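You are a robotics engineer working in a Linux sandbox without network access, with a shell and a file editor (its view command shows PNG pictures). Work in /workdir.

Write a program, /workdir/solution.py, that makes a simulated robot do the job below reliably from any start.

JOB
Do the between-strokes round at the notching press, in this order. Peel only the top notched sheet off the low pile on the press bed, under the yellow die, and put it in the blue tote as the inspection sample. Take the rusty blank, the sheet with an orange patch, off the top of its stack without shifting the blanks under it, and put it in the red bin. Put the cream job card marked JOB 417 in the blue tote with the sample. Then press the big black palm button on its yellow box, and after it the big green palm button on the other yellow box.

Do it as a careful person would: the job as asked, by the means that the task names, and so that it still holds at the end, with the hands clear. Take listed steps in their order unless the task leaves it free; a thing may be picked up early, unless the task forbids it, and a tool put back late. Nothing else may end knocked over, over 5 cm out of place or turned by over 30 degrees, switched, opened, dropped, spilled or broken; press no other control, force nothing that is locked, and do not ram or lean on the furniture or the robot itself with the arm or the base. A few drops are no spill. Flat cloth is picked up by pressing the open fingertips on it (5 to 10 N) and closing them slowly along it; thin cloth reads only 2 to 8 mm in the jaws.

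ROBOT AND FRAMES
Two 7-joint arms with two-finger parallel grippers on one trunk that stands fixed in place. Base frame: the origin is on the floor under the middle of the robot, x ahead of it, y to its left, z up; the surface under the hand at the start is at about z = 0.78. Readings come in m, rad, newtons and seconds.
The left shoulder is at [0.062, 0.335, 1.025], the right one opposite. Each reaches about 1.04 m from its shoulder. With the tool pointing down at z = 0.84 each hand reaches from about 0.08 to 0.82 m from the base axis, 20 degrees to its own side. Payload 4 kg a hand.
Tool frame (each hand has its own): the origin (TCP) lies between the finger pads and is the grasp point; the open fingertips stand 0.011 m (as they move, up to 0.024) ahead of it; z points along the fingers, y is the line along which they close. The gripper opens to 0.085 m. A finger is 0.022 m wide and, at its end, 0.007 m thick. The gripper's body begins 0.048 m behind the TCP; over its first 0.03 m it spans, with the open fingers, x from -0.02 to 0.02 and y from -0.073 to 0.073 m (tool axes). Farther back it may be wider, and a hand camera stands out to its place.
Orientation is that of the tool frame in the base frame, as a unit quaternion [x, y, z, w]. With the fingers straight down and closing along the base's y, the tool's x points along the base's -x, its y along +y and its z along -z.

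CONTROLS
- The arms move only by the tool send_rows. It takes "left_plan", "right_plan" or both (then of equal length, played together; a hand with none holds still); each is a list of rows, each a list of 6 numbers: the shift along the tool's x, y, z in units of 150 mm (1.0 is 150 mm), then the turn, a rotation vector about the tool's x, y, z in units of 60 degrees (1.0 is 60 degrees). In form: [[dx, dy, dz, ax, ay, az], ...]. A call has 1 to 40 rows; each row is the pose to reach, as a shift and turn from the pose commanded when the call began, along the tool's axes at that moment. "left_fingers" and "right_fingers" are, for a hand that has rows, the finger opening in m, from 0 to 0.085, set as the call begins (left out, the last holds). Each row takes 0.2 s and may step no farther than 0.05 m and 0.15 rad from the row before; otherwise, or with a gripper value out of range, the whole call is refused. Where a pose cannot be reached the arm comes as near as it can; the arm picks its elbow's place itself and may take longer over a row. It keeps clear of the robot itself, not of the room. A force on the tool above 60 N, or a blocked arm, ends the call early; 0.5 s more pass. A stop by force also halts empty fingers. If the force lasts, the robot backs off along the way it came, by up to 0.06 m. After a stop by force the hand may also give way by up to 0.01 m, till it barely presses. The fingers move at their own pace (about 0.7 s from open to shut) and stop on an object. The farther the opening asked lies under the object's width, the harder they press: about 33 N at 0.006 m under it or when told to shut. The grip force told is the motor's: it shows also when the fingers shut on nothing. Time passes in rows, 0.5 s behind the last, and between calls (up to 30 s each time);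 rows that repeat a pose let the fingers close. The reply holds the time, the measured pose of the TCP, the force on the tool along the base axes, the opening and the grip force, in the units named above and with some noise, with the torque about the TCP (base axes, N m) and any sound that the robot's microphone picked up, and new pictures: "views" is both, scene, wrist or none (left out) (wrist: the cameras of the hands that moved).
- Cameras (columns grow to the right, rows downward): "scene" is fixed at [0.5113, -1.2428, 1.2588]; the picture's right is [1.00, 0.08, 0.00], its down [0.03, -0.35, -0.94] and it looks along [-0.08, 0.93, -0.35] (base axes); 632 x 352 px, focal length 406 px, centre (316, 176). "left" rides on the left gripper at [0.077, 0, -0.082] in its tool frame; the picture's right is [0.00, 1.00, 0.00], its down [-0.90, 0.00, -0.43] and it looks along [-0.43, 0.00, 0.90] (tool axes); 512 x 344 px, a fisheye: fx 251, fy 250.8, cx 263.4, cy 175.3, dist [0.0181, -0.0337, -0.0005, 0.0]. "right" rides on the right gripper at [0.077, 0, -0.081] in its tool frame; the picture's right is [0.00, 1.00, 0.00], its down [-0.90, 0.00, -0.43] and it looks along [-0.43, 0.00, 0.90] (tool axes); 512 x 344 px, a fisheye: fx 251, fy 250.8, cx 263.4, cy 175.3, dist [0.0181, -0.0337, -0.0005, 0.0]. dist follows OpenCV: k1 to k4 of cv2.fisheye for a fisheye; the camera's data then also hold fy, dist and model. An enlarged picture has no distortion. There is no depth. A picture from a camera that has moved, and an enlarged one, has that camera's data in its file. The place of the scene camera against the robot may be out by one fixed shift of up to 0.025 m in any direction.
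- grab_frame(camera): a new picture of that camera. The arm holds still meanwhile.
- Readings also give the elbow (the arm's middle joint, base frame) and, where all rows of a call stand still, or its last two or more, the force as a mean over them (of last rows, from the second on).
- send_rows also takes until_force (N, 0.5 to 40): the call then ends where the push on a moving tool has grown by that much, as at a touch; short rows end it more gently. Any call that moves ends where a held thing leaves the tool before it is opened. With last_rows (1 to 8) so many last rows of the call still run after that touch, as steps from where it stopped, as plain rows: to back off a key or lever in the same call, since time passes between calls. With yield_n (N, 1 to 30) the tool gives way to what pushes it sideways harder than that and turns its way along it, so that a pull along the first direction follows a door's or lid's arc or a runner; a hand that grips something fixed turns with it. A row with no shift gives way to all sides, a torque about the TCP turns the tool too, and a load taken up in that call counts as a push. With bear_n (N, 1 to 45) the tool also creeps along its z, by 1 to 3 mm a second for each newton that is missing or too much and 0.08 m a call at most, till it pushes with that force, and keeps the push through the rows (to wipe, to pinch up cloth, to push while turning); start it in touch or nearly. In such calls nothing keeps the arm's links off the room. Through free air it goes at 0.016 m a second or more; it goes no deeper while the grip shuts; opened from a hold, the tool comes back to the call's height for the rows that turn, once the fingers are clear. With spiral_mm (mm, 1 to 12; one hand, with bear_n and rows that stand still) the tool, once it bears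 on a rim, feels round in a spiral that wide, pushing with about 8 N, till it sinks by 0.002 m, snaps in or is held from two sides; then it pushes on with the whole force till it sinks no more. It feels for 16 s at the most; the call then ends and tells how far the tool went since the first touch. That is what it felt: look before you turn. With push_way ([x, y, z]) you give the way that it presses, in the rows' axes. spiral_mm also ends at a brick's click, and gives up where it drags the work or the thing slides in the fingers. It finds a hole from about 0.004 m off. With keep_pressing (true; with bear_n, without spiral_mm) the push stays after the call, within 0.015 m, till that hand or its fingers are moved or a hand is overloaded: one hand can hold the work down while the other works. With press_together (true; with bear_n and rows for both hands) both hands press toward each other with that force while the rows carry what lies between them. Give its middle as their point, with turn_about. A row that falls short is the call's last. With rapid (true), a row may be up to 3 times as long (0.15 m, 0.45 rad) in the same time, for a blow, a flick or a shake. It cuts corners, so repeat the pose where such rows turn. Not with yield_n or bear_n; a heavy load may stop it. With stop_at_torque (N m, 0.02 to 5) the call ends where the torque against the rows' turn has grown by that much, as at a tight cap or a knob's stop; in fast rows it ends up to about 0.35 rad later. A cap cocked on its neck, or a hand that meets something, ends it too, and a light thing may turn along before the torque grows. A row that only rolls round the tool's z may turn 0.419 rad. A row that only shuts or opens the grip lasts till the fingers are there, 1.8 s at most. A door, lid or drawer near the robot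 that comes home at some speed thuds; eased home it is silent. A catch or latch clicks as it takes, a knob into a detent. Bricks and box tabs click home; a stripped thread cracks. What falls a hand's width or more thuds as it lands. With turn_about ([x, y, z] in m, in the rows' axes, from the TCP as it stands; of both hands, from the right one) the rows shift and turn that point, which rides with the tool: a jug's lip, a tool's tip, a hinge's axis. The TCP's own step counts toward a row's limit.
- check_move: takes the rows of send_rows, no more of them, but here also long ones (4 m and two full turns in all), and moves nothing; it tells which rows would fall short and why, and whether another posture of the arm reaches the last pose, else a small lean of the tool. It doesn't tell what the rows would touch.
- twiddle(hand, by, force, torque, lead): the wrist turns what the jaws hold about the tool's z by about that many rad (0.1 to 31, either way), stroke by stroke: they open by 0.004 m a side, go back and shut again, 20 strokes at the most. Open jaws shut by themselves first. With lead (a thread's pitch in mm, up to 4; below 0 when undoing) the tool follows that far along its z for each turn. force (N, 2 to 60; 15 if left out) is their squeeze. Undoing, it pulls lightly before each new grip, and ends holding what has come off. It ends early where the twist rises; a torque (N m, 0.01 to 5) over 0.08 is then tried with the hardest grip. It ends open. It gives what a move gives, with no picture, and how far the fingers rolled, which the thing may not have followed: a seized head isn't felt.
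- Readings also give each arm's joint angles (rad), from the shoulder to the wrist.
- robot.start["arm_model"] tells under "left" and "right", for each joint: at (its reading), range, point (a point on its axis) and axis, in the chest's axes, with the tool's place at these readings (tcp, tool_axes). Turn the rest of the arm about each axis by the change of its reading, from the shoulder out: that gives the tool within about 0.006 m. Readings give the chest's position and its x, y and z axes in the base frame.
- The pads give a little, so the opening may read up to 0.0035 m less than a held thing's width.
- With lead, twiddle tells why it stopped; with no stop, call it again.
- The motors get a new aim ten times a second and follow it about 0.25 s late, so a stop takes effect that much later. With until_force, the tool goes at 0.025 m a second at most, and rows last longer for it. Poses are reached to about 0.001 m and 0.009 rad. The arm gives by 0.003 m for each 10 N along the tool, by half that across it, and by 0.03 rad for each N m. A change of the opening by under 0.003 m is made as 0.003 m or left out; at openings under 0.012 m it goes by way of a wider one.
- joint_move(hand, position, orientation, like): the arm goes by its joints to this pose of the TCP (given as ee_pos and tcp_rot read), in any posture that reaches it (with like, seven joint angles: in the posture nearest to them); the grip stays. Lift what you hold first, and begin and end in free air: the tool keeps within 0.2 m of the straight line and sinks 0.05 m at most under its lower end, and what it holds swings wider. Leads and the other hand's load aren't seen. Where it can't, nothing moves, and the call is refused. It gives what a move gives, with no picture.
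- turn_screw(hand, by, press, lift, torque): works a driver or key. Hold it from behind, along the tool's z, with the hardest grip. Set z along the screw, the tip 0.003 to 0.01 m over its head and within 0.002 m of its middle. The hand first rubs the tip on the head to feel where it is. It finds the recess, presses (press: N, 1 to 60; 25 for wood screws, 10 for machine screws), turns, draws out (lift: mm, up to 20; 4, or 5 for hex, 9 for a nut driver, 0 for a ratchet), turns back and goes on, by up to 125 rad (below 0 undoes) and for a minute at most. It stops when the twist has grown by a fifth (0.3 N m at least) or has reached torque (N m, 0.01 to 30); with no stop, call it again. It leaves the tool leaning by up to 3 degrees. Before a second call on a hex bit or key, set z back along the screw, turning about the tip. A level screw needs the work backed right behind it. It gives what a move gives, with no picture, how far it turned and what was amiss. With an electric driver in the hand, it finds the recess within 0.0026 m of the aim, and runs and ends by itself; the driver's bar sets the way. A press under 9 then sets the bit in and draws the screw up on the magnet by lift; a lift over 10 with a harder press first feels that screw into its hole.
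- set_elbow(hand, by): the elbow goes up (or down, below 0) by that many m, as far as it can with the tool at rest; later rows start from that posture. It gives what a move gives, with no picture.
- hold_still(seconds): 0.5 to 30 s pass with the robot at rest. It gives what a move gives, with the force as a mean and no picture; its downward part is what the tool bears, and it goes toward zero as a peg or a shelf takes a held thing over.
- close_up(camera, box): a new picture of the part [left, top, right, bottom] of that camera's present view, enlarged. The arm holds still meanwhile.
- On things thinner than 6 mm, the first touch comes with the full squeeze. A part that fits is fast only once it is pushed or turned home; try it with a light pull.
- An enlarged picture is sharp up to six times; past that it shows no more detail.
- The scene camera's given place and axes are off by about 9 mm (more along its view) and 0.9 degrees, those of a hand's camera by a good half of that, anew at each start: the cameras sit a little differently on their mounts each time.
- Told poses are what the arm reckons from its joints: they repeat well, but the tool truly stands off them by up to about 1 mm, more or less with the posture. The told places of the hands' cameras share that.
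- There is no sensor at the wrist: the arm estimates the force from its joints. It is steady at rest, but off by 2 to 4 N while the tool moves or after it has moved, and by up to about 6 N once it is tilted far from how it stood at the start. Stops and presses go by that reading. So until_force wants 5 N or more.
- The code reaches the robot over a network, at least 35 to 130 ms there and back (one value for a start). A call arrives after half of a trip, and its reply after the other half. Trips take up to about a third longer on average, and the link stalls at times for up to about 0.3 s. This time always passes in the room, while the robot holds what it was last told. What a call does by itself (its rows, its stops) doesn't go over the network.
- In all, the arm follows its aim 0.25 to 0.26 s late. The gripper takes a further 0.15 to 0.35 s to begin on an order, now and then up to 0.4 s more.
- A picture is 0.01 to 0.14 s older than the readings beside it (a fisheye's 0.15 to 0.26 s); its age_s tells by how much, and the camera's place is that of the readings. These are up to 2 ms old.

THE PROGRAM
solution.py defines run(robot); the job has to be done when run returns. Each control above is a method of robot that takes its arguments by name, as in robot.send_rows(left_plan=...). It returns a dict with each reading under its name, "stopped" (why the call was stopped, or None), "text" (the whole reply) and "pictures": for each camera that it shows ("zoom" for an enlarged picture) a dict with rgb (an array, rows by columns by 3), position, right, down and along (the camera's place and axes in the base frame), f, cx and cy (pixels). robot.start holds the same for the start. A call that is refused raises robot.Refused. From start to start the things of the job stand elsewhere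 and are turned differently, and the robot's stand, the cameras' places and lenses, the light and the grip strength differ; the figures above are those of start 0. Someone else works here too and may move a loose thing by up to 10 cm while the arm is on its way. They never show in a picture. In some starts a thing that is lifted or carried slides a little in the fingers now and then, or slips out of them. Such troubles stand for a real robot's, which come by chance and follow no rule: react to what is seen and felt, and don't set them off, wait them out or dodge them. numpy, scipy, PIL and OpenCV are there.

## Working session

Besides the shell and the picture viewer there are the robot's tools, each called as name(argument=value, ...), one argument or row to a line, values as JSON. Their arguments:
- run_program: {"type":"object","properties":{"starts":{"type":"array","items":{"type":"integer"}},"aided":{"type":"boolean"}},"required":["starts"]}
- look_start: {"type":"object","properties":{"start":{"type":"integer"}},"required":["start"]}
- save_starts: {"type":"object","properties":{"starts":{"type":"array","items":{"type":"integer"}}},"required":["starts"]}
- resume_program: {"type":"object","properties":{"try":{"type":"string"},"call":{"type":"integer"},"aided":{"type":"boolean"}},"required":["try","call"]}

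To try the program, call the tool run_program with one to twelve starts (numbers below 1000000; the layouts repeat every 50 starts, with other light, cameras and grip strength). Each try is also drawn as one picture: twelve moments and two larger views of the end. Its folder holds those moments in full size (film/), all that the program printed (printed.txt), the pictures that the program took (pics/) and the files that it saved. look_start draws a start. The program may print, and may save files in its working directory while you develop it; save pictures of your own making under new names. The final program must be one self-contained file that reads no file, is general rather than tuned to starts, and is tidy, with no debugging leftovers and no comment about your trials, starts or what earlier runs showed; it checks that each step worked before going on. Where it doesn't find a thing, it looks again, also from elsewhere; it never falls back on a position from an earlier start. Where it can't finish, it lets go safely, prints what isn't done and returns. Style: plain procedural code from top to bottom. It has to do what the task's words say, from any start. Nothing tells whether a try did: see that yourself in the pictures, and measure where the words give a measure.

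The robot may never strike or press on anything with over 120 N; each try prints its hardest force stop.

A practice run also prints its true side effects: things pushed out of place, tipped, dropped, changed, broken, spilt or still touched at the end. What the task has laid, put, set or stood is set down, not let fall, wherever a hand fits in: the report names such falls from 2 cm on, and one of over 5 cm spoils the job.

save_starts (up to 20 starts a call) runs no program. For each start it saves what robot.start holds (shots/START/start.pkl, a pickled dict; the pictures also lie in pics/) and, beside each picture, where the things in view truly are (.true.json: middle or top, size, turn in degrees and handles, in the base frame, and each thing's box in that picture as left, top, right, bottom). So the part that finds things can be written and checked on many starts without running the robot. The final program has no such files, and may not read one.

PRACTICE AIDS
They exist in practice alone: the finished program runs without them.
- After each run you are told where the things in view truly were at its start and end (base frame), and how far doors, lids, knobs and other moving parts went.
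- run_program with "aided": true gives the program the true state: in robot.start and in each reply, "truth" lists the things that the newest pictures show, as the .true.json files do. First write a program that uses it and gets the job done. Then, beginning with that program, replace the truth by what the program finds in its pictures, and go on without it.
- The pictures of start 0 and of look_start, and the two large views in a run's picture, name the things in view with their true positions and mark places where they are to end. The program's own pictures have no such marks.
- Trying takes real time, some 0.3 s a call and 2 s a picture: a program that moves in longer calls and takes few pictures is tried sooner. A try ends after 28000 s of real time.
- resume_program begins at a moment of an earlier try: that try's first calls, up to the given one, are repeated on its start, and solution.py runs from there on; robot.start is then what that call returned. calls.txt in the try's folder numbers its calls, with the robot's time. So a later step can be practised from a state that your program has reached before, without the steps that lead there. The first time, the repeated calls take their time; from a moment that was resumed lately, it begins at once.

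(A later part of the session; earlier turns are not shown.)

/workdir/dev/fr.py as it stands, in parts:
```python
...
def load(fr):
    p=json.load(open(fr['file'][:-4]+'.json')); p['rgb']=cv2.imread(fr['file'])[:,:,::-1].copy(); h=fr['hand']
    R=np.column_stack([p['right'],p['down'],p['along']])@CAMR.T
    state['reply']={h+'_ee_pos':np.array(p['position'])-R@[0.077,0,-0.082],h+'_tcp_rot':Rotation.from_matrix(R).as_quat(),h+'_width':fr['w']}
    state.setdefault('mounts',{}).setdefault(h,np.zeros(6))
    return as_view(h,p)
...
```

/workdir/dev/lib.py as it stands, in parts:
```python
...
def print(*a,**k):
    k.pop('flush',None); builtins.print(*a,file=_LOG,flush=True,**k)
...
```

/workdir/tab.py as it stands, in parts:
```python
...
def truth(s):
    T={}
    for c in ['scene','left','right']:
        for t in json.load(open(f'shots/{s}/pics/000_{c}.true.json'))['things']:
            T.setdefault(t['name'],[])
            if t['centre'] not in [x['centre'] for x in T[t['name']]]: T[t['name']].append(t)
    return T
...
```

```bash
cd /workdir && cat src/p3.py; cat dev/mk.sh; cat src/shim.py
```

```text
# ---------------------------------------------------------------- taking a flat thing

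def facing(flat, angle):
    """The flat's centre, its own heading nearest to angle, and its size along and across that."""
    at, long_side = places[flat["name"]]
    quarters = round((angle - long_side) / 90)
    length, width = flat["size"][::-1] if quarters % 2 else flat["size"]
    return at, long_side + 90 * quarters, length, width


def grip_pose(grip, far_edge, angle, tilt, pitch=None, spare=0.0):
    """Tool pose with the flat tilted up about its far edge and the pads sloping by pitch.

    The near edge rests on the lower pad and the upper fingertip on the flat's face,
    with the jaws spare wider than that.
    """
    pads = tilted(angle, tilt if pitch is None else pitch)
    skew = np.radians(grip["skew"])
    along, across = pads @ [np.cos(skew), np.sin(skew), 0], pads[:, 2] * grip["roll"]
    gape = 0.0 if pitch is None else grip["depth"] * np.tan(np.radians(pitch - tilt))
    near_edge = far_edge + tilted(angle, tilt) @ [-grip["length"], grip["offset"], 0]
    tip = near_edge + pads @ [grip["depth"] - 0.011 * abs(np.sin(skew)), 0.012 * np.sin(skew), (gape - spare) / 2]
    return tip - along * tip_ahead(gape), np.column_stack([np.cross(across, along), across, along])


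def jaw_gape(grip):
    return grip["depth"] * np.tan(np.radians(grip["pitch"])) + 0.008


def view_pose(flat, at, angle):
    """Pose from which the hand's camera sees the whole flat, also once it is slid out."""
    back = facing(flat, angle)[2] / 2 + flat["standoff"]
    return at - back * heading(angle) + 0.11 * UP, camera_up(angle, flat["lean"])


def slide_pose(flat, at, angle):
    """Pose that puts both fingertips on the flat, well over its support."""
    rotation = camera_up(angle, flat["lean"])
    return at + flat["spot"] * heading(angle) - rotation @ [-0.011, 0, tip_ahead(flat["spread"])], rotation


def pinch_way(grip, at, angle):
    """Poses from the side of the overhanging flat to the pinch."""
    pinch = grip_pose(grip, at + heading(angle) * grip["length"] / 2, angle, 0, grip["pitch"], 0.008)
    back = pinch[0] - (grip["depth"] + 0.01) * tilted(angle, grip["pitch"])[:, 0] + 0.005 * UP
    return [(back + 0.09 * UP, pinch[1]), (back, pinch[1]), raised(pinch, 0.005), pinch]


def taking_way(flat, grip, remaining):
    """The poses to look at the flat, slide it by remaining and pinch it, and their clearance."""
    at, angle, _, _ = facing(flat, grip["angle"])
    view, slide = view_pose(flat, at, angle), slide_pose(flat, at, angle)
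    back = -remaining * heading(angle)
    pinch = [raised(view, 0.04)] + pinch_way(grip, at + back, angle)
    gap = min(clearance([view, slide, (slide[0] + back, slide[1])], flat["spread"]),
              clearance(between(view, pinch, 0.03, 0.3), jaw_gape(grip)))
    return [view, slide] + pinch, gap


def grip_choices(flat, wanted, remaining):
    """(cost, grip, way) of the pinches at one edge that keep clear; off its middle only where that is cheaper."""
    _, angle, length, width = facing(flat, wanted)
    choices = []
    for skew, roll in itertools.product((0, 20, 40, 60), (1, -1)):
        cheapest = np.inf
        for offset, pitch in itertools.product((0, -0.1, 0.1, -0.2, 0.2, -0.3, 0.3), flat["pitches"]):
            cost = 0.004 * (pitch - flat["pitches"][0]) ** 3 + 0.05 * skew + 6 * abs(offset)
            if cost < cheapest:
                grip = dict(angle=angle, length=length, width=width, depth=flat["depth"],
                            pitch=pitch, roll=roll, skew=skew * roll, offset=offset * width)
                way, gap = taking_way(flat, grip, remaining)
                if cost + crowding(gap) < cheapest:
                    cheapest = cost + crowding(gap)
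                    choices.append((cheapest, grip, way))
    return choices


def plan_grip(flat, box, angles, remaining):
    """The easiest grip, if any, with its hand and way, with which the flat can also be set down in the box."""
    choices = [choice for angle in angles for choice in grip_choices(flat, angle, remaining)]
    best = np.inf, None, None
    for (cost, grip, way), hand in itertools.product(sorted(choices, key=lambda choice: choice[0]), SIDE):
        way = [overhead(hand, way[0])] + way
        arm = postures(hand, way) if cost + 1.8 < best[0] and hand in flat["hands"] else []
        placings = plan_placings(dict(grip, hand=hand), box) if arm and cost + arm[0][0] + 1.2 < best[0] else []
        if placings and cost + arm[0][0] + placings[0][0] < best[0]:
            best = cost + arm[0][0] + placings[0][0], dict(grip, hand=hand), way
    note("GRIP", best[1], best[0])
    return best[1:]


def unmoved(name, before, distance):
    at, angle = places[name]
    return np.linalg.norm(at - before[0]) < distance and abs(angle - before[1]) < 8


def inspect(flat):
    """Measure the flat, and the boxes near it, from close by."""
    hand = flat["hands"][0]
    at, angle, _, _ = facing(flat, 0)
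    view = raised(view_pose(flat, at, angle), 0.02)
    use_only(hand)
    travel(hand, [overhead(hand, view), view])
    locate([look(hand)], (TOTE, BIN))
    move(hand, [view])
    find_flat(hand, flat, angle, 0)


def approach(flat, box):
    """Bring a hand to where it sees the flat closely; returns a grip that suits things as they lie now."""
    name = flat["name"]
    for _ in range(4):
        planned = places[name]
        grip, way = plan_grip(flat, box, flat["edges"], flat["slide"])
        if not grip:
            inspect(flat)
            continue
        hand = grip["hand"]
        use_only(hand)
        travel(hand, way)
        locate([look(hand)], [TOTE, BIN] + [CARD] * (flat is CARD))
        way, gap = taking_way(flat, grip, flat["slide"])
        if not unmoved(name, planned, 0.03) or gap < 0.001:
            continue
        move(hand, way[:1], fingers=flat["spread"])
        if not find_flat(hand, flat, grip["angle"], 0):
            search(name, flat, flat["hands"])
        elif taking_way(flat, grip, flat["slide"])[1] > 0.001:
            return grip
    raise RuntimeError(f"no way was found to take the {name}")


def slide_to(hand, flat, goal, angle):
    """Press the fingertips on the flat and draw it to the goal, turning it to the heading."""
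    at, now, _, _ = facing(flat, angle)
    pose = slide_pose(flat, at, now)
    end = slide_pose(flat, goal + 0.003 * (goal - at) / np.linalg.norm(goal - at), angle)
    move(hand, [(pose[0] - 0.03 * heading(now) + 0.04 * UP, pose[1]), raised(pose, 0.01)], settle=2)
    touch(hand, pose, 0.005, 0.006)
    push = dict(bear_n=flat["press"], push_way=(pose[1].T @ -UP).tolist(), settle=2)
    send(hand, [(tool(hand)[0], pose[1])], **push)
    send(hand, [(tool(hand)[0] + end[0] - pose[0], end[1])], step=0.004, **push)
    send(hand, [(tool(hand)[0] + 0.025 * UP, end[1])], step=0.015, settle=0)


def draw_out(hand, flat, home, angle):
    """Slide the flat until it squarely overhangs the support, on which it lay at home, by the right amount."""
    goal = home - flat["slide"] * heading(angle)
    for _ in range(6):
        at, now, _, _ = facing(flat, angle)
        along, across, _ = (at - goal) @ turned(UP, angle)
        if abs(along) < 0.0025 and abs(across) < 0.008 and abs(now - angle) < 4:
            return
        slide_to(hand, flat, goal, angle)
        move(hand, [view_pose(flat, home, angle)])
        remember(flat["name"], goal + 0.3 * (at - goal), places[flat["name"]][1] + 0.8 * (angle - now))
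        if not find_flat(hand, flat, angle, 1e-6):
            raise RuntimeError(f"the {flat['name']} was not seen after sliding it")
    raise RuntimeError(f"the {flat['name']} would not slide")


def pinch_up(hand, flat, grip):
    """Close the jaws on the overhanging edge and tilt the flat up into them; tells whether it is held."""
    at, angle, length, _ = facing(flat, grip["angle"])
    way = pinch_way(grip, at, angle)
    move(hand, [raised(tool(hand), 0.04)] + way[:2], fingers=jaw_gape(grip))
    move(hand, way[2:3], step=0.01)
    # The upper fingertip holds the flat down, or the closing jaws would squirt it away.
    sink = touch(hand, way[3], 0.003, 0.007) - flat["preload"]
    pressed = raised(way[3], sink)
    send(hand, [pressed], settle=2)
    send(hand, [pressed], start=pressed, fingers=0, settle=2)
    far_edge, pitch = at + heading(angle) * length / 2, grip["pitch"]
    if flat is CARD:
        # Tilted slowly, the card would push its light block along.
        arc = [grip_pose(grip, far_edge + 0.02 * (UP - heading(angle)), angle, pitch)]
        call("send_rows", **{hand + "_plan": as_rows(pressed, arc * 3)}, rapid=True)
    else:
        arc = [grip_pose(grip, far_edge + 0.004 * share * heading(angle) + (1 - share) * sink * UP,
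                         angle, pitch * share, pitch) for share in np.arange(1, 17) / 16]
        send(hand, arc, start=pressed)
    if holding(hand) and opening(hand) < flat["thickest"]:
        return True
    if opening(hand) >= flat["thickest"]:
        send(hand, arc[len(arc) // 4:][::-1], step=0.01)
    send(hand, [tool(hand)], fingers=jaw_gape(grip), settle=3)
    send(hand, [(tool(hand)[0] + way[1][0] - way[3][0], way[1][1]), way[0]], step=0.015)
    return False


def find_again(hand, flat, home, angle):
    """Measure the flat after a failed try: it may still overhang, or lie back at home; tells whether it is there."""
    view = view_pose(flat, home, angle)
    travel(hand, [overhead(hand, view), view])
    move(hand, [view], fingers=flat["spread"])
    remember(flat["name"], home, places[flat["name"]][1])
    return find_flat(hand, flat, angle, 0.02) or find_flat(hand, flat, angle, 0)


# ---------------------------------------------------------------- setting it down

def placing_way(grip, box, quarter, tilt):
    """Poses from above the box to the flat's far edge on its floor, and the way out."""
    at, long_side = places[box["name"]]
    angle = long_side + 90 * quarter
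    reach = min(box["floor"][quarter % 2] / 2 - 0.007, grip["length"] / 2 + 0.05)
    slack = (box["floor"][1 - quarter % 2] - grip["width"]) / 2 - 0.008
    aside = np.clip(grip["skew"] * 0.0008, -slack, slack)
    far_edge = at * [1, 1, 0] + (BENCH + 0.004) * UP + reach * heading(angle) + aside * heading(angle + 90)
    entry = far_edge - min(0.035, reach) * heading(angle)
    steep = max(tilt, 80)
    above, down = grip_pose(grip, entry, angle, steep), grip_pose(grip, far_edge, angle, tilt)
    out = down[0] - (grip["depth"] + 0.015) * tilted(angle, tilt)[:, 0], down[1]
    return [raised(above, 1.17 - above[0][2]), raised(above, box["top"] - BENCH + 0.025), raised(above, 0.05),
            raised(down, 0.035), down, out, raised(out, 0.1)]


def plan_placings(grip, box):
    """(cost, grip as the flat will lie, side of the box, tilt), cheapest first."""
    flipped = dict(grip, roll=-grip["roll"], skew=-grip["skew"], offset=-grip["offset"])
    options = []
    for quarter, (extra, held) in itertools.product(range(4), ((0, grip), (1, flipped))):
        along, across = box["floor"][::-1] if quarter % 2 else box["floor"]
        if grip["length"] > along - 0.01 or grip["width"] > across - 0.02:
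            continue
        costs = {}
        for tilt in range(34, 83, 4):
            way = placing_way(held, box, quarter, tilt)
            costs[tilt] = tilt / 40 + crowding(min(clearance(between(way[1], way[2:5], 0.02, 0.1), 0),
                                                   clearance(between(way[4], way[4:], 0.02, 0.1), 0.016)))
        for tilt in sorted(costs, key=costs.get)[:4:3]:
            arm = np.isfinite(costs[tilt]) and postures(grip["hand"], placing_way(held, box, quarter, tilt))
            if arm:
                options.append((costs[tilt] + extra + arm[0][0], held, quarter, tilt))
    return sorted(options, key=lambda option: option[0])


def hover(grip, box, options):
    """Bring the held flat over the box, wherever that stands now; returns the placing way."""
    hand, name = grip["hand"], box["name"]
    for _ in range(4):
        planned = places[name]
        if not options:
            raise RuntimeError(f"the {name} is out of reach")
        _, held, quarter, tilt = options[0]
        note("PUT", quarter, tilt, held["roll"] == grip["roll"], [round(float(o[0]), 2) for o in options])
        travel(hand, placing_way(held, box, quarter, tilt))
        if name not in locate([look(hand)], [box]):
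            search(name, box, [hand])
            travel(hand, placing_way(held, box, quarter, tilt))
        if unmoved(name, planned, 0.02):
            return placing_way(held, box, quarter, tilt)
        options = plan_placings(grip, box)
    raise RuntimeError(f"the {name} would not stay in its place")


def set_down(hand, way):
    """Stand the held flat on its far edge, leaning over, and let it go; it may have slid out a little."""
    move(hand, way[1:4], settle=0)
    lift = touch(hand, way[4], 0.033, 0.012)
    send(hand, [tool(hand)], fingers=0.016, settle=3)
    move(hand, [raised(pose, max(lift, 0)) for pose in way[5:]], step=0.015)
    move(hand, way[:1])


def carry(flat, grip, box, options):
    """Lift the held flat clear and set it down in the box, or stop where it is lost."""
    hand = grip["hand"]
    for _ in range(3):
        try:
            rise(hand, -heading(grip["angle"]) * (0.05 if flat is SHEET else 0))
            return set_down(hand, hover(grip, box, options))
        except RuntimeError as trouble:
            note("TROUBLE", trouble)
            if not holding(hand):
                return rise(hand)
    raise RuntimeError(f"the {flat['name']} could not be set down")


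def seen_in(hand, flat, box):
    """Look for the flat in the box, from elsewhere too if need be."""
    if lies_in(look(hand), flat, box):
        return True
    for pitch in (70, 100):
        travel(hand, [(places[box["name"]][0] + 0.2 * UP, camera_up(0, pitch))])
        if lies_in(look(hand), flat, box):
            return True
    return False


def transfer(flat, box):
    """Take the flat, and only that, set it down in the box and see that it lies there."""
    grip = state["grip"] = approach(flat, box)
    hand = grip["hand"]
    home, angle, _, _ = facing(flat, grip["angle"])
    for _ in range(4):
        draw_out(hand, flat, home, angle)
        options = plan_placings(grip, box)
        if pinch_up(hand, flat, grip):
            carry(flat, grip, box, options)
            if seen_in(hand, flat, box):
                return
            if flat is SHEET:
                break  # The next sheet on the pile would pass for the lost one.
        if not find_again(hand, flat, home, angle):
            break
    raise RuntimeError(f"the {flat['name']} slipped and could not be taken again")


# ---------------------------------------------------------------- the palm buttons

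def button_poses(colour):
    """Poses to look at the button and to touch it with the shut fingers, turned clear of the boxes."""
    top = places[colour][0] * [1, 1, 0] + (BUTTON_TOP + tip_ahead(0)) * UP
    angle = max((0, 30, -30, 60, -60, 90, -90), key=lambda angle: min(
        clearance([(top - 0.008 * UP, camera_up(angle, 90))], 0, target=colour), 0.02))
    return (top - 0.02 * heading(angle) + 0.12 * UP, camera_up(angle, 90)), (top, camera_up(angle, 90))


def push_home(hand, top):
    """Press down in small steps until the button has clicked and sinks no more; tells whether it clicked."""
    aim = raised(top, 0.006)
    move(hand, [raised(top, 0.05), aim], fingers=0, settle=4)
    idle = state["reply"][hand + "_wrist_force"][2]
    clicked = False
    for depth in np.arange(0.002, 0.028, 0.003):
        height = tool(hand)[0][2]
        stopped = send(hand, [raised(top, -depth)], start=aim)
        aim = raised(top, -depth)
        clicked = clicked or "click" in state["reply"]["text"]
        force = state["reply"][hand + "_wrist_force"][2] - idle
        if stopped or force > 45 or clicked and force > 10 and height - tool(hand)[0][2] < 0.001:
            break
    send(hand, [raised(top, 0.03)], step=0.02, start=None if stopped else aim)
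    return clicked


def press_button(colour):
    hand = "left" if places[colour][0][1] > 0 else "right"
    use_only(hand)
    for _ in range(3):
        view, top = button_poses(colour)
        travel(hand, [overhead(hand, view), view, top])
        move(hand, [view], fingers=0.085)
        if colour not in locate([look(hand)], (TOTE, BIN, BUTTON_BOX)):
            search(colour, BUTTON_BOX, [hand])
        elif push_home(hand, button_poses(colour)[1]):
            rise(hand)
            return
    raise RuntimeError(f"the {colour} palm button did not click")


# ---------------------------------------------------------------- the round

def let_go():
    """Lay whatever a hand still holds on the bare bench, and take both hands up."""
    for hand in SIDE:
        rise(hand)
        if holding(hand) and "grip" in state:
            spot = dict(name=hand + " spot", top=BENCH + 0.04, floor=(0.22, 0.22))
            for _, held, quarter, tilt in plan_placings(state["grip"], spot)[:1]:
                way = placing_way(held, spot, quarter, tilt)
                travel(hand, way)
                set_down(hand, way)


def run(robot):
    state.clear()
    places.clear()
    state.update(robot=robot, reply=robot.start, mounts={hand: np.zeros(6) for hand in SIDE})
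    steps = [("the notched sheet into the blue tote", transfer, SHEET, TOTE),
             ("the rusty blank into the red bin", transfer, BLANK, BIN),
             ("the job card into the blue tote", transfer, CARD, TOTE),
             ("pressing the black palm button", press_button, "black"),
             ("pressing the green palm button", press_button, "green")]
    try:
        survey()
        while steps:
            _, action, *things = steps[0]
            action(*things)
            del steps[0]
        print("The round is done.")
    except (RuntimeError, robot.Refused) as trouble:
        note("FAILED", trouble)
        print(f"Stopped: {trouble}. Not done: {'; '.join(step[0] for step in steps)}.")
        try:
            let_go()
        except (RuntimeError, robot.Refused) as further:
            print(f"The hands could not be cleared: {further}.")
#!/bin/bash
cd /workdir/src
case $1 in
 dev) cat p1.py p2a.py p2b.py p3.py shim.py $2 > ../solution.py;;
 final) cat p1.py p2a.py p2b.py p3.py | grep -v '^ *note(' > ../solution.py;;
esac


import builtins as _b, json as _json, sys as _sys
np.set_printoptions(precision=4, suppress=True, linewidth=200)
_LOG = open("log.txt", "w")
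def note(*a): _b.print(*a, file=_LOG, flush=True)
_call = call
_N = [0]; _TRUTH = {}; _LAST = {}; _SEEN = {}
def call(control, **a):
    f = _sys._getframe(1); chain = []
    while f and f.f_code.co_name != "run": chain.append(f.f_code.co_name); f = f.f_back
    try: r = _call(control, **a)
    except Exception as e:
        note("   REFUSED", control, str(e)[:200]); raise
    _N[0] += 1
    if control == "hold_still": return r
    h = a.get("hand") or a.get("camera") or ("left" if "left_plan" in a else "right")
    if h not in SIDE: h = "right"
    heard = [l for l in r["text"].split("\n") if l.startswith("heard")]
    note("%3d %5.1f %s %-10s" % (_N[0], r["clock"], h[0], control[:10]), "<".join(chain[:3]), np.array(r[h + "_ee_pos"]), "F", np.array(r[h + "_wrist_force"]), "w", r[h + "_width"], r[h + "_grip_force"],
         np.array(r[h + "_joint angles"]).round(1) if control == "joint_move" else "", (r["stopped"] or "").split(": ")[-1][:28], *heard)
    if "truth" in r and 0.0003 < r[h + "_width"] < 0.005:
        p, R = tool(h); ts = [t for t in r["truth"] if t["name"] in ("job card", "notched sheet", "rusty blank")]
        if ts:
            t = min(ts, key=lambda t: np.linalg.norm(t["centre"] - p)); note("      HELD", t["name"], (R.T @ (t["centre"] - p)).round(3))
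    if "truth" in r: _SEEN.update({(t["name"], round(t["centre"][2], 2) if 0 else 0): t for t in sorted(r["truth"], key=lambda t: t["centre"][2])})
    if "truth" in r and control in ("grab_frame", "close_up"):
        _TRUTH[_N[0]] = dict(who=chain[:4], truth=r["truth"]); _json.dump(_TRUTH, open("truth.json", "w"))
        for n in ("dispatch tote", "reject bin", "job card", "notched sheet", "rusty blank", "sanding block"):
            ts = [t for t in r["truth"] if t["name"] == n]
            if ts:
                t = max(ts, key=lambda t: t["centre"][2])
                if n in _LAST and np.linalg.norm(np.subtract(t["centre"], _LAST[n])) > 0.003: note("      TRUE", n, t["centre"], t["yaw"], "tilt", t["tilt"])
                _LAST[n] = t["centre"]
    return r

_remember = remember
def remember(name, at, angle):
    _remember(name, at, angle)
    t = _SEEN.get(({"blue tote": "dispatch tote", "red bin": "reject bin", "black": "black palm button", "green": "green palm button"}.get(name, name), 0))
    if t: note("      ERR", name, (1000 * (at - t["centre"])[:2]).round(1), round((angle - t.get("yaw", angle) + 45) % 90 - 45, 1))
```

```bash
cd /workdir && cat > dev/under.py <<'E'
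import json,sys,glob,numpy as np
for d in sorted(glob.glob(f"runs/{sys.argv[1]}_*")):
    T=json.load(open(d+"/truth.json"))
    ks=sorted(T,key=int)
    out=[]
    for name,zmax in (("steel blank",1),("notched sheet",0.7866)):
        seq=[]
        for k in ks:
            ts=sorted([t for t in T[k]["truth"] if t["name"]==name and t["centre"][0]>0.65 and t["centre"][2]<zmax],key=lambda t:-t["centre"][2])
            if ts: seq.append((k,ts))
        def f(ts): return [(round(1000*t["centre"][0]),round(1000*t["centre"][1]),round(10000*t["centre"][2]),t["yaw"]) for t in ts[:2]]
        if seq: out.append(f"{f(seq[0][1])} -> {f(seq[-1][1])}")
    print(d[5:],*out,sep="\n    ")
E
python dev/under.py 044; cat /tmp/p.py; cat dev/plan.py; cat dev/resume.py
```

```text
044_start191
    [(702, 334, 8790, -91.0), (702, 334, 8790, -91.0)] -> [(701, 334, 8790, -91.0), (700, 334, 8790, -92.0)]
    [(815, -97, 7850, -81.0), (813, -99, 7840, -80.0)] -> [(816, -100, 7860, -78.0), (814, -97, 7850, -81.0)]
044_start211
    [(702, 234, 8790, -91.0), (702, 234, 8780, -91.0)] -> [(700, 234, 8790, -91.0), (700, 234, 8790, -91.0)]
    [(813, -199, 7840, -80.0), (810, -198, 7830, -81.0)] -> [(816, -200, 7860, -78.0), (814, -197, 7850, -81.0)]
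044_start212
    [(702, 284, 8790, -91.0), (702, 284, 8790, -91.0)] -> [(701, 283, 8790, -91.0), (701, 283, 8790, -91.0)]
    [(817, -150, 7860, -79.0), (815, -147, 7850, -81.0)] -> [(816, -150, 7860, -79.0), (813, -149, 7840, -80.0)]
044_start213
    [(752, 284, 8790, -91.0), (752, 284, 8790, -91.0)] -> [(751, 283, 8790, -91.0), (751, 283, 8790, -91.0)]
    [(867, -150, 7860, -79.0), (865, -147, 7850, -81.0)] -> [(867, -150, 7860, -78.0), (865, -147, 7850, -81.0)]
044_start214
    [(702, 234, 8790, -91.0), (702, 234, 8790, -91.0)] -> [(700, 233, 8790, -91.0), (699, 233, 8790, -91.0)]
    [(815, -197, 7850, -81.0), (813, -199, 7840, -80.0)] -> [(815, -201, 7860, -79.0), (813, -198, 7850, -81.0)]
044_start215
    [(702, 334, 8790, -91.0), (702, 334, 8790, -91.0)] -> [(702, 333, 8790, -91.0), (701, 333, 8790, -91.0)]
    [(815, -97, 7850, -81.0), (813, -99, 7840, -80.0)] -> [(818, -99, 7860, -79.0), (814, -98, 7840, -80.0)]
044_start217
    [(702, 334, 8790, -91.0), (702, 334, 8790, -91.0)] -> [(701, 334, 8790, -91.0), (700, 334, 8790, -91.0)]
    [(815, -97, 7850, -81.0), (813, -99, 7840, -80.0)] -> [(817, -100, 7860, -78.0), (813, -99, 7840, -80.0)]
044_start219
    [(702, 334, 8790, -91.0), (702, 334, 8790, -91.0)] -> [(700, 334, 8790, -91.0), (700, 334, 8790, -91.0)]
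    [(817, -100, 7860, -79.0), (815, -97, 7850, -81.0)] -> [(816, -100, 7860, -79.0), (814, -97, 7850, -81.0)]
exec(open('/workdir/dev/plan.py').read())
for s in range(int(sys.argv[1]),50,2):
    setup(s); out=[]
    for flat,box in ((SHEET,TOTE),(BLANK,BIN),(CARD,TOTE)):
        t0=time.time(); g,way=plan_grip(flat,box,flat['edges'],flat['slide'])
        if not g: out.append('NONE'); continue
        t1=time.time(); o=plan_placings(g,box)[0]
        out.append('%s a%-3d p%d r%2d s%3d o%3.0f g%2.0f q%d t%d%s (%.0f,%.1f)'%(g['hand'][0],g['angle'],g['pitch'],g['roll'],g['skew'],1000*g['offset'],1000*taking_way(flat,g,flat['slide'])[1],o[2],o[3],' F'[o[1]['roll']!=g['roll']],t1-t0,time.time()-t1))
    print('%2d'%s,' | '.join(out),flush=True)
import sys,pickle,types,time
sys.path.insert(0,'/workdir')
from tab import truth
exec(''.join(open('/workdir/src/'+f).read() for f in ['p1.py','p2a.py','p2b.py','p3.py']))
np.set_printoptions(precision=3,suppress=True,linewidth=200)
note=lambda *a:None
NAMES={"blue tote":"dispatch tote","red bin":"reject bin","black":"black palm button","green":"green palm button"}
def setup(s):
    st=pickle.load(open(f'/workdir/shots/{s}/start.pkl','rb')); state.update(robot=types.SimpleNamespace(start=st),reply=dict(st)); places.clear()
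    T=[t for v in truth(s).values() for t in v]
    for n,z in (("blue tote",.9),("red bin",.905),("black",.835),("green",.835),("job card",.812),("notched sheet",.787),("rusty blank",.8805)):
        t=max([t for t in T if t['name']==NAMES.get(n,n)],key=lambda t:t['centre'][2])
        places[n]=np.array([*t['centre'][:2],z]),t.get('yaw',0)+90*(n=='red bin')
    for h in SIDE: state['reply'][h+'_joint angles']=postures(h,[rest_pose(h)])[0][1]
"""usage: resume.py run body.py  -> builds solution.py with places and mounts of that run preset, then body as run()"""
import sys,subprocess,textwrap
run_=sys.argv[1]
exec(open('/workdir/dev/fr.py').read()); VERB[0]=False; mounts(run_); M={h:v.tolist() for h,v in state['mounts'].items()}
exec(open('/workdir/dev/plan.py').read()); setup(int(run_.split('start')[1])%50)
P={k:(v[0].tolist(),float(v[1])) for k,v in places.items()}
s='''
def run(robot):
    state.update(robot=robot, reply=robot.start, mounts={h:np.array(v) for h,v in %r.items()})
    places.update({k:(np.array(v[0]),v[1]) for k,v in %r.items()})
    for h in SIDE: places[h+" spot"]=np.array([0.43,0.45*SIDE[h],BENCH]),90
    def true(name): return max([t for t in state["reply"]["truth"] if t["name"]==name],key=lambda t:t["centre"][2])
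'''%(M,P)+textwrap.indent(open(sys.argv[2]).read(),'    ')
open('/workdir/src/t6.py','w').write(s); subprocess.run(['/workdir/dev/mk.sh','dev','t6.py'])
```

```bash
cd /workdir && cat dev/lg.sh dev/pe.sh dev/held.sh; dev/lg.sh 044_start214 112 135
```

```text
#!/bin/bash
# usage: lg.sh run from to
sed -n "${2:-1},${3:-999}p" /workdir/runs/$1/log.txt | sed 's/send_rows  send</ /; s/grab_frame/PIC/; s/joint_move swing</J /; s/stopped in row.*force on.*/FORCE/; s/np.float64//g; s/  */ /g; s/\[ /[/g' | cut -c1-190
#!/bin/bash
# perception lines of a run
grep -E "^(MOUNT|QUALITY|EDGES|IN BOX|GRIP|PUT|FAILED|TROUBLE)|ERR|REFUSED|TRUE" /workdir/runs/$1/log.txt | sed 's/np.float64//g; s/\(\.[0-9][0-9][0-9]\)[0-9]*/\1/g; s/  */ /g; s/\[ /[/g' | awk '/^(QUALITY|EDGES)/{printf "%s", $0; next} {print}' | sed "s/QUALITY/Q/g; s/ERR [a-z ]*/ERR /; s/'//g" | cut -c1-170
#!/bin/bash
# grip force and slide in the jaws along each carry
for d in "$@"; do for r in /workdir/runs/$d*; do echo "== $(basename $r)"; awk '/ w 0\.[0-9]+ /{for(i=1;i<=NF;i++) if($i=="w"){w=$(i+1);g=$(i+2)}; t=$2; l=($0~/left the tool/)} /HELD/{n=$2; s=$0; sub(/.*\[/,"",s); sub(/\]/,"",s); split(s,a," "); if(n!=p){printf "%s%s:", (p?"\n":""), n; p=n; t0=t; lg=-9; lz=9}; if((g-lg)^2>4 || (a[3]-lz)^2>0.000006 || l){printf " %.0fs[%sN %d,%d%s]", t-t0,g,a[1]*1000,a[3]*1000,(l?" LEFT":""); lg=g; lz=a[3]}} END{print ""}' $r/log.txt; done; done
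 89 215.9 r touch<set_down [0.3483 -0.5326 0.8999] F [-0.1 0.7 0.4] w 0.0008 21.8 the force on the tool change
 HELD notched sheet [-0.003 -0.001 0.064]
 90 217.7 r set_down<carry [0.3482 -0.5326 0.8999] F [-0.2 0.6 0.2] w 0.0159 0.2 
 91 220.8 r move<set_down [0.3324 -0.5307 1.0457] F [0.7 1. -0.5] w 0.0159 0.0 
 92 222.4 r move<set_down [0.3318 -0.5312 1.1698] F [-0.9 -0.1 0. ] w 0.0159 0.0 
 94 223.5 r PIC look<seen_in<transfer [0.3318 -0.5313 1.1696] F [-0.9 -0.1 0. ] w 0.0159 0.1 
 TRUE notched sheet [0.329, -0.528, 0.784] -94.0 tilt 0
IN BOX 0.933873873873874
GRIP {'angle': 0, 'length': 0.12, 'width': 0.185, 'depth': 0.033, 'pitch': 37, 'roll': -1, 'skew': 0, 'offset': -0.037, 'hand': 'left'} 3.5261652094494607
 95 229.9 r joint_move joints_to<travel<use_only [0.2506 -0.6598 1.1792] F [-0.2 1.5 1.1] w 0.0159 0.0 [-1. 0. 0. 1.4 -0. 1.5 0. ] 
 96 233.0 l joint_move joints_to<travel<approach [0.5505 0.233 1.1302] F [-1.5 1.5 -0.4] w 0.0159 0.1 [-0.2 0.2 -0.4 1.5 0.1 1.1 -0.3] 
 98 234.2 l PIC look<approach<transfer [0.5504 0.2335 1.1304] F [-1.4 1.5 -0.4] w 0.0159 0.0 
 99 236.7 l move<approach [0.5657 0.2335 0.9901] F [-0.2 1.5 0.1] w 0.0853 0.1 
101 237.9 l PIC look<find_flat<approach [0.5657 0.2335 0.99 ] F [-0.2 1.4 0.1] w 0.0853 0.1 
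EDGES [0.9002 6.6168 6.2389 5.6954]
 ERR rusty blank [1.2 -1.1] 0.0
102 240.7 l move<slide_by [0.7031 0.2334 0.9054] F [0.5 0.1 0. ] w 0.0853 0.0 
103 242.7 l touch<slide_by [0.7033 0.2329 0.8957] F [-1. 2.3 2.6] w 0.0853 0.5 the force on the tool change
104 243.9 l slide_by<draw_out [0.7036 0.233 0.8955] F [-1.5 1.5 5.1] w 0.0853 0.6 
105 247.3 l slide_by<draw_out [0.6595 0.2327 0.8952] F [3.4 0. 6.5] w 0.0856 0.9 
106 248.4 l slide_by<draw_out [0.6578 0.2325 0.9145] F [0.3 0.4 -0.7] w 0.0853 0.0 
107 250.0 l move<draw_out [0.5674 0.2339 0.9905] F [0.6 2. -0.4] w 0.0853 0.1 
109 251.1 l PIC look<find_flat<draw_out [0.5676 0.2336 0.9901] F [0.4 1.9 -0.3] w 0.0853 0.0 
 TRUE rusty blank [0.668, 0.234, 0.88] -91.0 tilt 0
```

```bash
cd /workdir && dev/lg.sh 044_start214 136 185; dev/held.sh 043 044
```

```text
EDGES [6.4047 0.5229 5.4136 6.3369]
 ERR rusty blank [-0.5 -1.2] 0.0
110 253.7 l move<slide_by [0.6676 0.2328 0.9066] F [0.4 0. 0.5] w 0.0853 0.1 
111 256.2 l touch<slide_by [0.6679 0.2323 0.8958] F [-0.4 1. 1.8] w 0.0853 0.5 the force on the tool change
112 257.4 l slide_by<draw_out [0.668 0.2327 0.8955] F [0.2 1.6 7.1] w 0.0853 0.6 
113 259.1 l slide_by<draw_out [0.6595 0.2324 0.8954] F [2.5 1.7 6.6] w 0.0853 1.2 
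114 260.3 l slide_by<draw_out [0.6585 0.2328 0.916 ] F [-1.3 0.8 -0.2] w 0.0853 0.2 
115 261.9 l move<draw_out [0.5671 0.2335 0.99 ] F [-0.8 0.6 1.1] w 0.0853 0.0 
117 263.0 l PIC look<find_flat<draw_out [0.5674 0.2333 0.9897] F [-0.9 0.5 1. ] w 0.0853 0.1 
 TRUE rusty blank [0.662, 0.233, 0.88] -91.0 tilt 0
EDGES [6.6733 0.4319 5.4609 5.876 ]
 ERR rusty blank [-0.7 -0.3] 0.0
118 269.3 l move<pinch_up [0.578 0.1963 0.9135] F [0. 0.3 0.9] w 0.0327 0.1 
119 271.1 l move<pinch_up [0.6137 0.1977 0.8869] F [0.8 1.4 1.1] w 0.0327 0.2 
120 273.3 l touch<pinch_up [0.6131 0.1965 0.88 ] F [-0.3 1.6 3.6] w 0.0332 0.8 the force on the tool change
121 274.6 l pinch_up<transfer [0.6143 0.1962 0.8784] F [-2. 1.6 12.3] w 0.0343 4.4 
122 276.2 l pinch_up<transfer [0.6164 0.1958 0.8833] F [0.7 2.4 12.7] w 0.0219 29.0 
123 280.3 l pinch_up<transfer [0.6364 0.1962 0.9466] F [-1.6 0.1 -0.5] w 0.0008 21.4 
 HELD rusty blank [-0.038 0. 0.047]
124 282.6 l move<rise [0.6145 0.1967 1.0306] F [-0.1 0.7 1.3] w 0.0 23.3 the held thing left the tool
TROUBLE the left hand did not arrive (stopped in row 4 (left hand): the held thing left the tool; the commanded pose is now the measured one)
125 284.8 l move<rise [0.5499 0.197 1.1303] F [-0.4 0.5 0.5] w 0.0 23.6 
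127 285.9 l PIC look<seen_in<transfer [0.5501 0.1972 1.1299] F [-0.3 0.5 0.4] w 0.0 23.3 
 TRUE rusty blank [0.675, 0.216, 0.88] -130.0 tilt 0
128 293.9 l joint_move joints_to<travel<seen_in [0.309 0.0502 1.1052] F [0.6 0.9 0.1] w 0.0 23.9 [0.8 0. -0.3 1.7 0.3 1.3 -1.2] 
130 295.0 l PIC look<seen_in<transfer [0.309 0.0502 1.1051] F [0.7 0.9 0. ] w 0.0 23.4 
131 297.1 l move<rise [0.309 0.0503 1.1303] F [-0.5 1.1 0.5] w 0.0 23.7 
132 299.1 l joint_move joints_to<travel<seen_in [0.3087 0.0505 1.1045] F [0.9 -0.9 1. ] w 0.0 23.3 [0.7 0.2 -0.1 1.4 -0.1 1.6 -0.8] 
134 300.3 l PIC look<seen_in<transfer [0.3087 0.0504 1.1047] F [1. -1. 0.9] w 0.0 23.4 
135 302.5 l move<rise [0.3088 0.05 1.1306] F [-0.9 -0.4 1.2] w 0.0 23.7 
136 305.4 l joint_move joints_to<travel<find_again [0.5497 0.2333 1.13 ] F [-1.4 1.1 -0.4] w 0.0 22.9 [0. 0.2 -0.2 1.5 0. 1.1 -0.2] 
137 307.2 l move<find_again [0.5672 0.2327 0.9902] F [-0.6 1.5 1.2] w 0.0848 0.0 
 ERR rusty blank [28.2 16.9] 39.0
139 308.4 l PIC look<find_flat<find_again [0.5674 0.2328 0.9904] F [-0.6 1.5 1.2] w 0.0848 0.1 
EDGES [2.1767 0.4496 2.6547 6.3847]
141 310.1 l PIC look<find_flat<find_again [0.5674 0.2328 0.9904] F [-0.6 1.5 1.2] w 0.0848 0.0 
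EDGES [0.9582 5.2502 3.4188 6.8292]
 ERR rusty blank [26.2 16.8] 39.0
142 312.9 l move<slide_by [0.7018 0.233 0.9059] F [0. 1.4 0.3] w 0.0848 0.1 
143 315.3 l touch<slide_by [0.7014 0.2324 0.8957] F [-1.3 1.1 1.1] w 0.0848 0.3 the force on the tool change
144 316.5 l slide_by<draw_out [0.702 0.2325 0.8954] F [-0.1 2.6 7.1] w 0.0853 1.5 
145 319.8 l slide_by<draw_out [0.6595 0.2328 0.8953] F [1.8 1.5 6.5] w 0.0853 1.9 
146 320.8 l slide_by<draw_out [0.6585 0.2337 0.9159] F [-0.5 0.8 -0.8] w 0.0848 0.0 
147 322.4 l move<draw_out [0.5665 0.2332 0.99 ] F [0.3 0.4 0. ] w 0.0848 0.0 
149 323.6 l PIC look<find_flat<draw_out [0.5668 0.233 0.9903] F [0.3 0.4 -0.1] w 0.0848 0.1 
 TRUE rusty blank [0.64, 0.217, 0.88] -130.0 tilt 0
EDGES [0.3505 5.2501 5.3968 6.7648]
FAILED the rusty blank was not seen after sliding it
150 326.1 l move<rise [0.5488 0.2328 1.1298] F [-1. -0.7 1.5] w 0.0848 0.1 
== 043_start188
notched: 0s[23.4N 0,52] 12s[23.4N -2,55] 30s[23.2N -2,58]
rusty: 0s[23.7N 37,48] 14s[23.9N 34,54] 18s[23.7N 32,58] 22s[23.5N 38,51]
job: 0s[25.5N 1,68 LEFT] 4s[24.2N 0,77] 12s[24.2N 0,81]
notched: 0s[24.2N 23,44]
job: 0s[23.7N 0,81]
== 043_start191
notched: 0s[34.8N -28,51]
rusty: 0s[34.5N -37,48]
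== 043_start205
notched: 0s[20.0N 0,52]
rusty: 0s[19.6N -37,43]
job: 0s[21.2N -1,65]
== 043_start209
notched: 0s[23.7N -2,53] 17s[23.4N -2,56]
rusty: 0s[23.2N -37,47]
job: 0s[25.4N 1,40]
== 043_start211
notched: 0s[37.1N 1,50]
rusty: 0s[41.8N -38,50]
job: 0s[37.0N 516,-181] 4s[37.5N 501,253] 8s[37.4N 211,343] 12s[37.2N 209,80] 16s[36.9N 209,55] 98s[38.2N -1,41]
== 043_start212
notched: 0s[28.0N -1,50]
rusty: 0s[28.4N -38,47] 4s[28.3N -36,51]
job: 0s[29.6N 2,40] 9s[30.2N -1,47]
== 044_start191
notched: 0s[34.3N -29,51] 24s[34.7N -33,58]
rusty: 0s[34.2N 35,49]
job: 0s[36.0N 0,41] 10s[35.7N 0,45]
== 044_start211
notched: 0s[37.5N 2,51] 4s[37.5N 2,56]
rusty: 0s[36.9N -37,45] 4s[37.2N -36,50] 12s[37.3N -35,53]
job: 0s[38.6N 0,41]
== 044_start212
notched: 0s[28.5N -1,51]
rusty: 0s[28.7N -37,48] 10s[28.9N -36,51]
job: 0s[29.3N 1,41]
== 044_start213
notched: 0s[29.3N 0,54] 8s[29.3N 0,61]
rusty: 0s[29.3N -36,47]
job: 0s[31.3N 0,66]
== 044_start214
notched: 0s[21.8N -2,52] 9s[22.3N -2,61] 12s[21.8N -4,64]
rusty: 0s[21.4N -38,47]
== 044_start215
notched: 0s[16.7N 0,52]
rusty: 0s[17.4N 36,49] 11s[16.5N 33,54] 16s[16.4N 35,50]
job: 0s[18.5N 1,68] 3s[18.3N 0,73] 6s[17.0N 0,77]
== 044_start217
notched: 0s[26.2N 0,52] 4s[26.4N 0,57] 9s[26.7N -3,61] 14s[26.5N -6,64] 26s[26.7N -9,68]
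rusty: 0s[26.8N 36,46] 3s[26.2N 33,52]
job: 0s[27.9N -2,40] 12s[28.3N -2,44]
== 044_start219
notched: 0s[28.8N 0,48]
rusty: 0s[29.4N 37,43]
job: 0s[31.2N -1,40]
```

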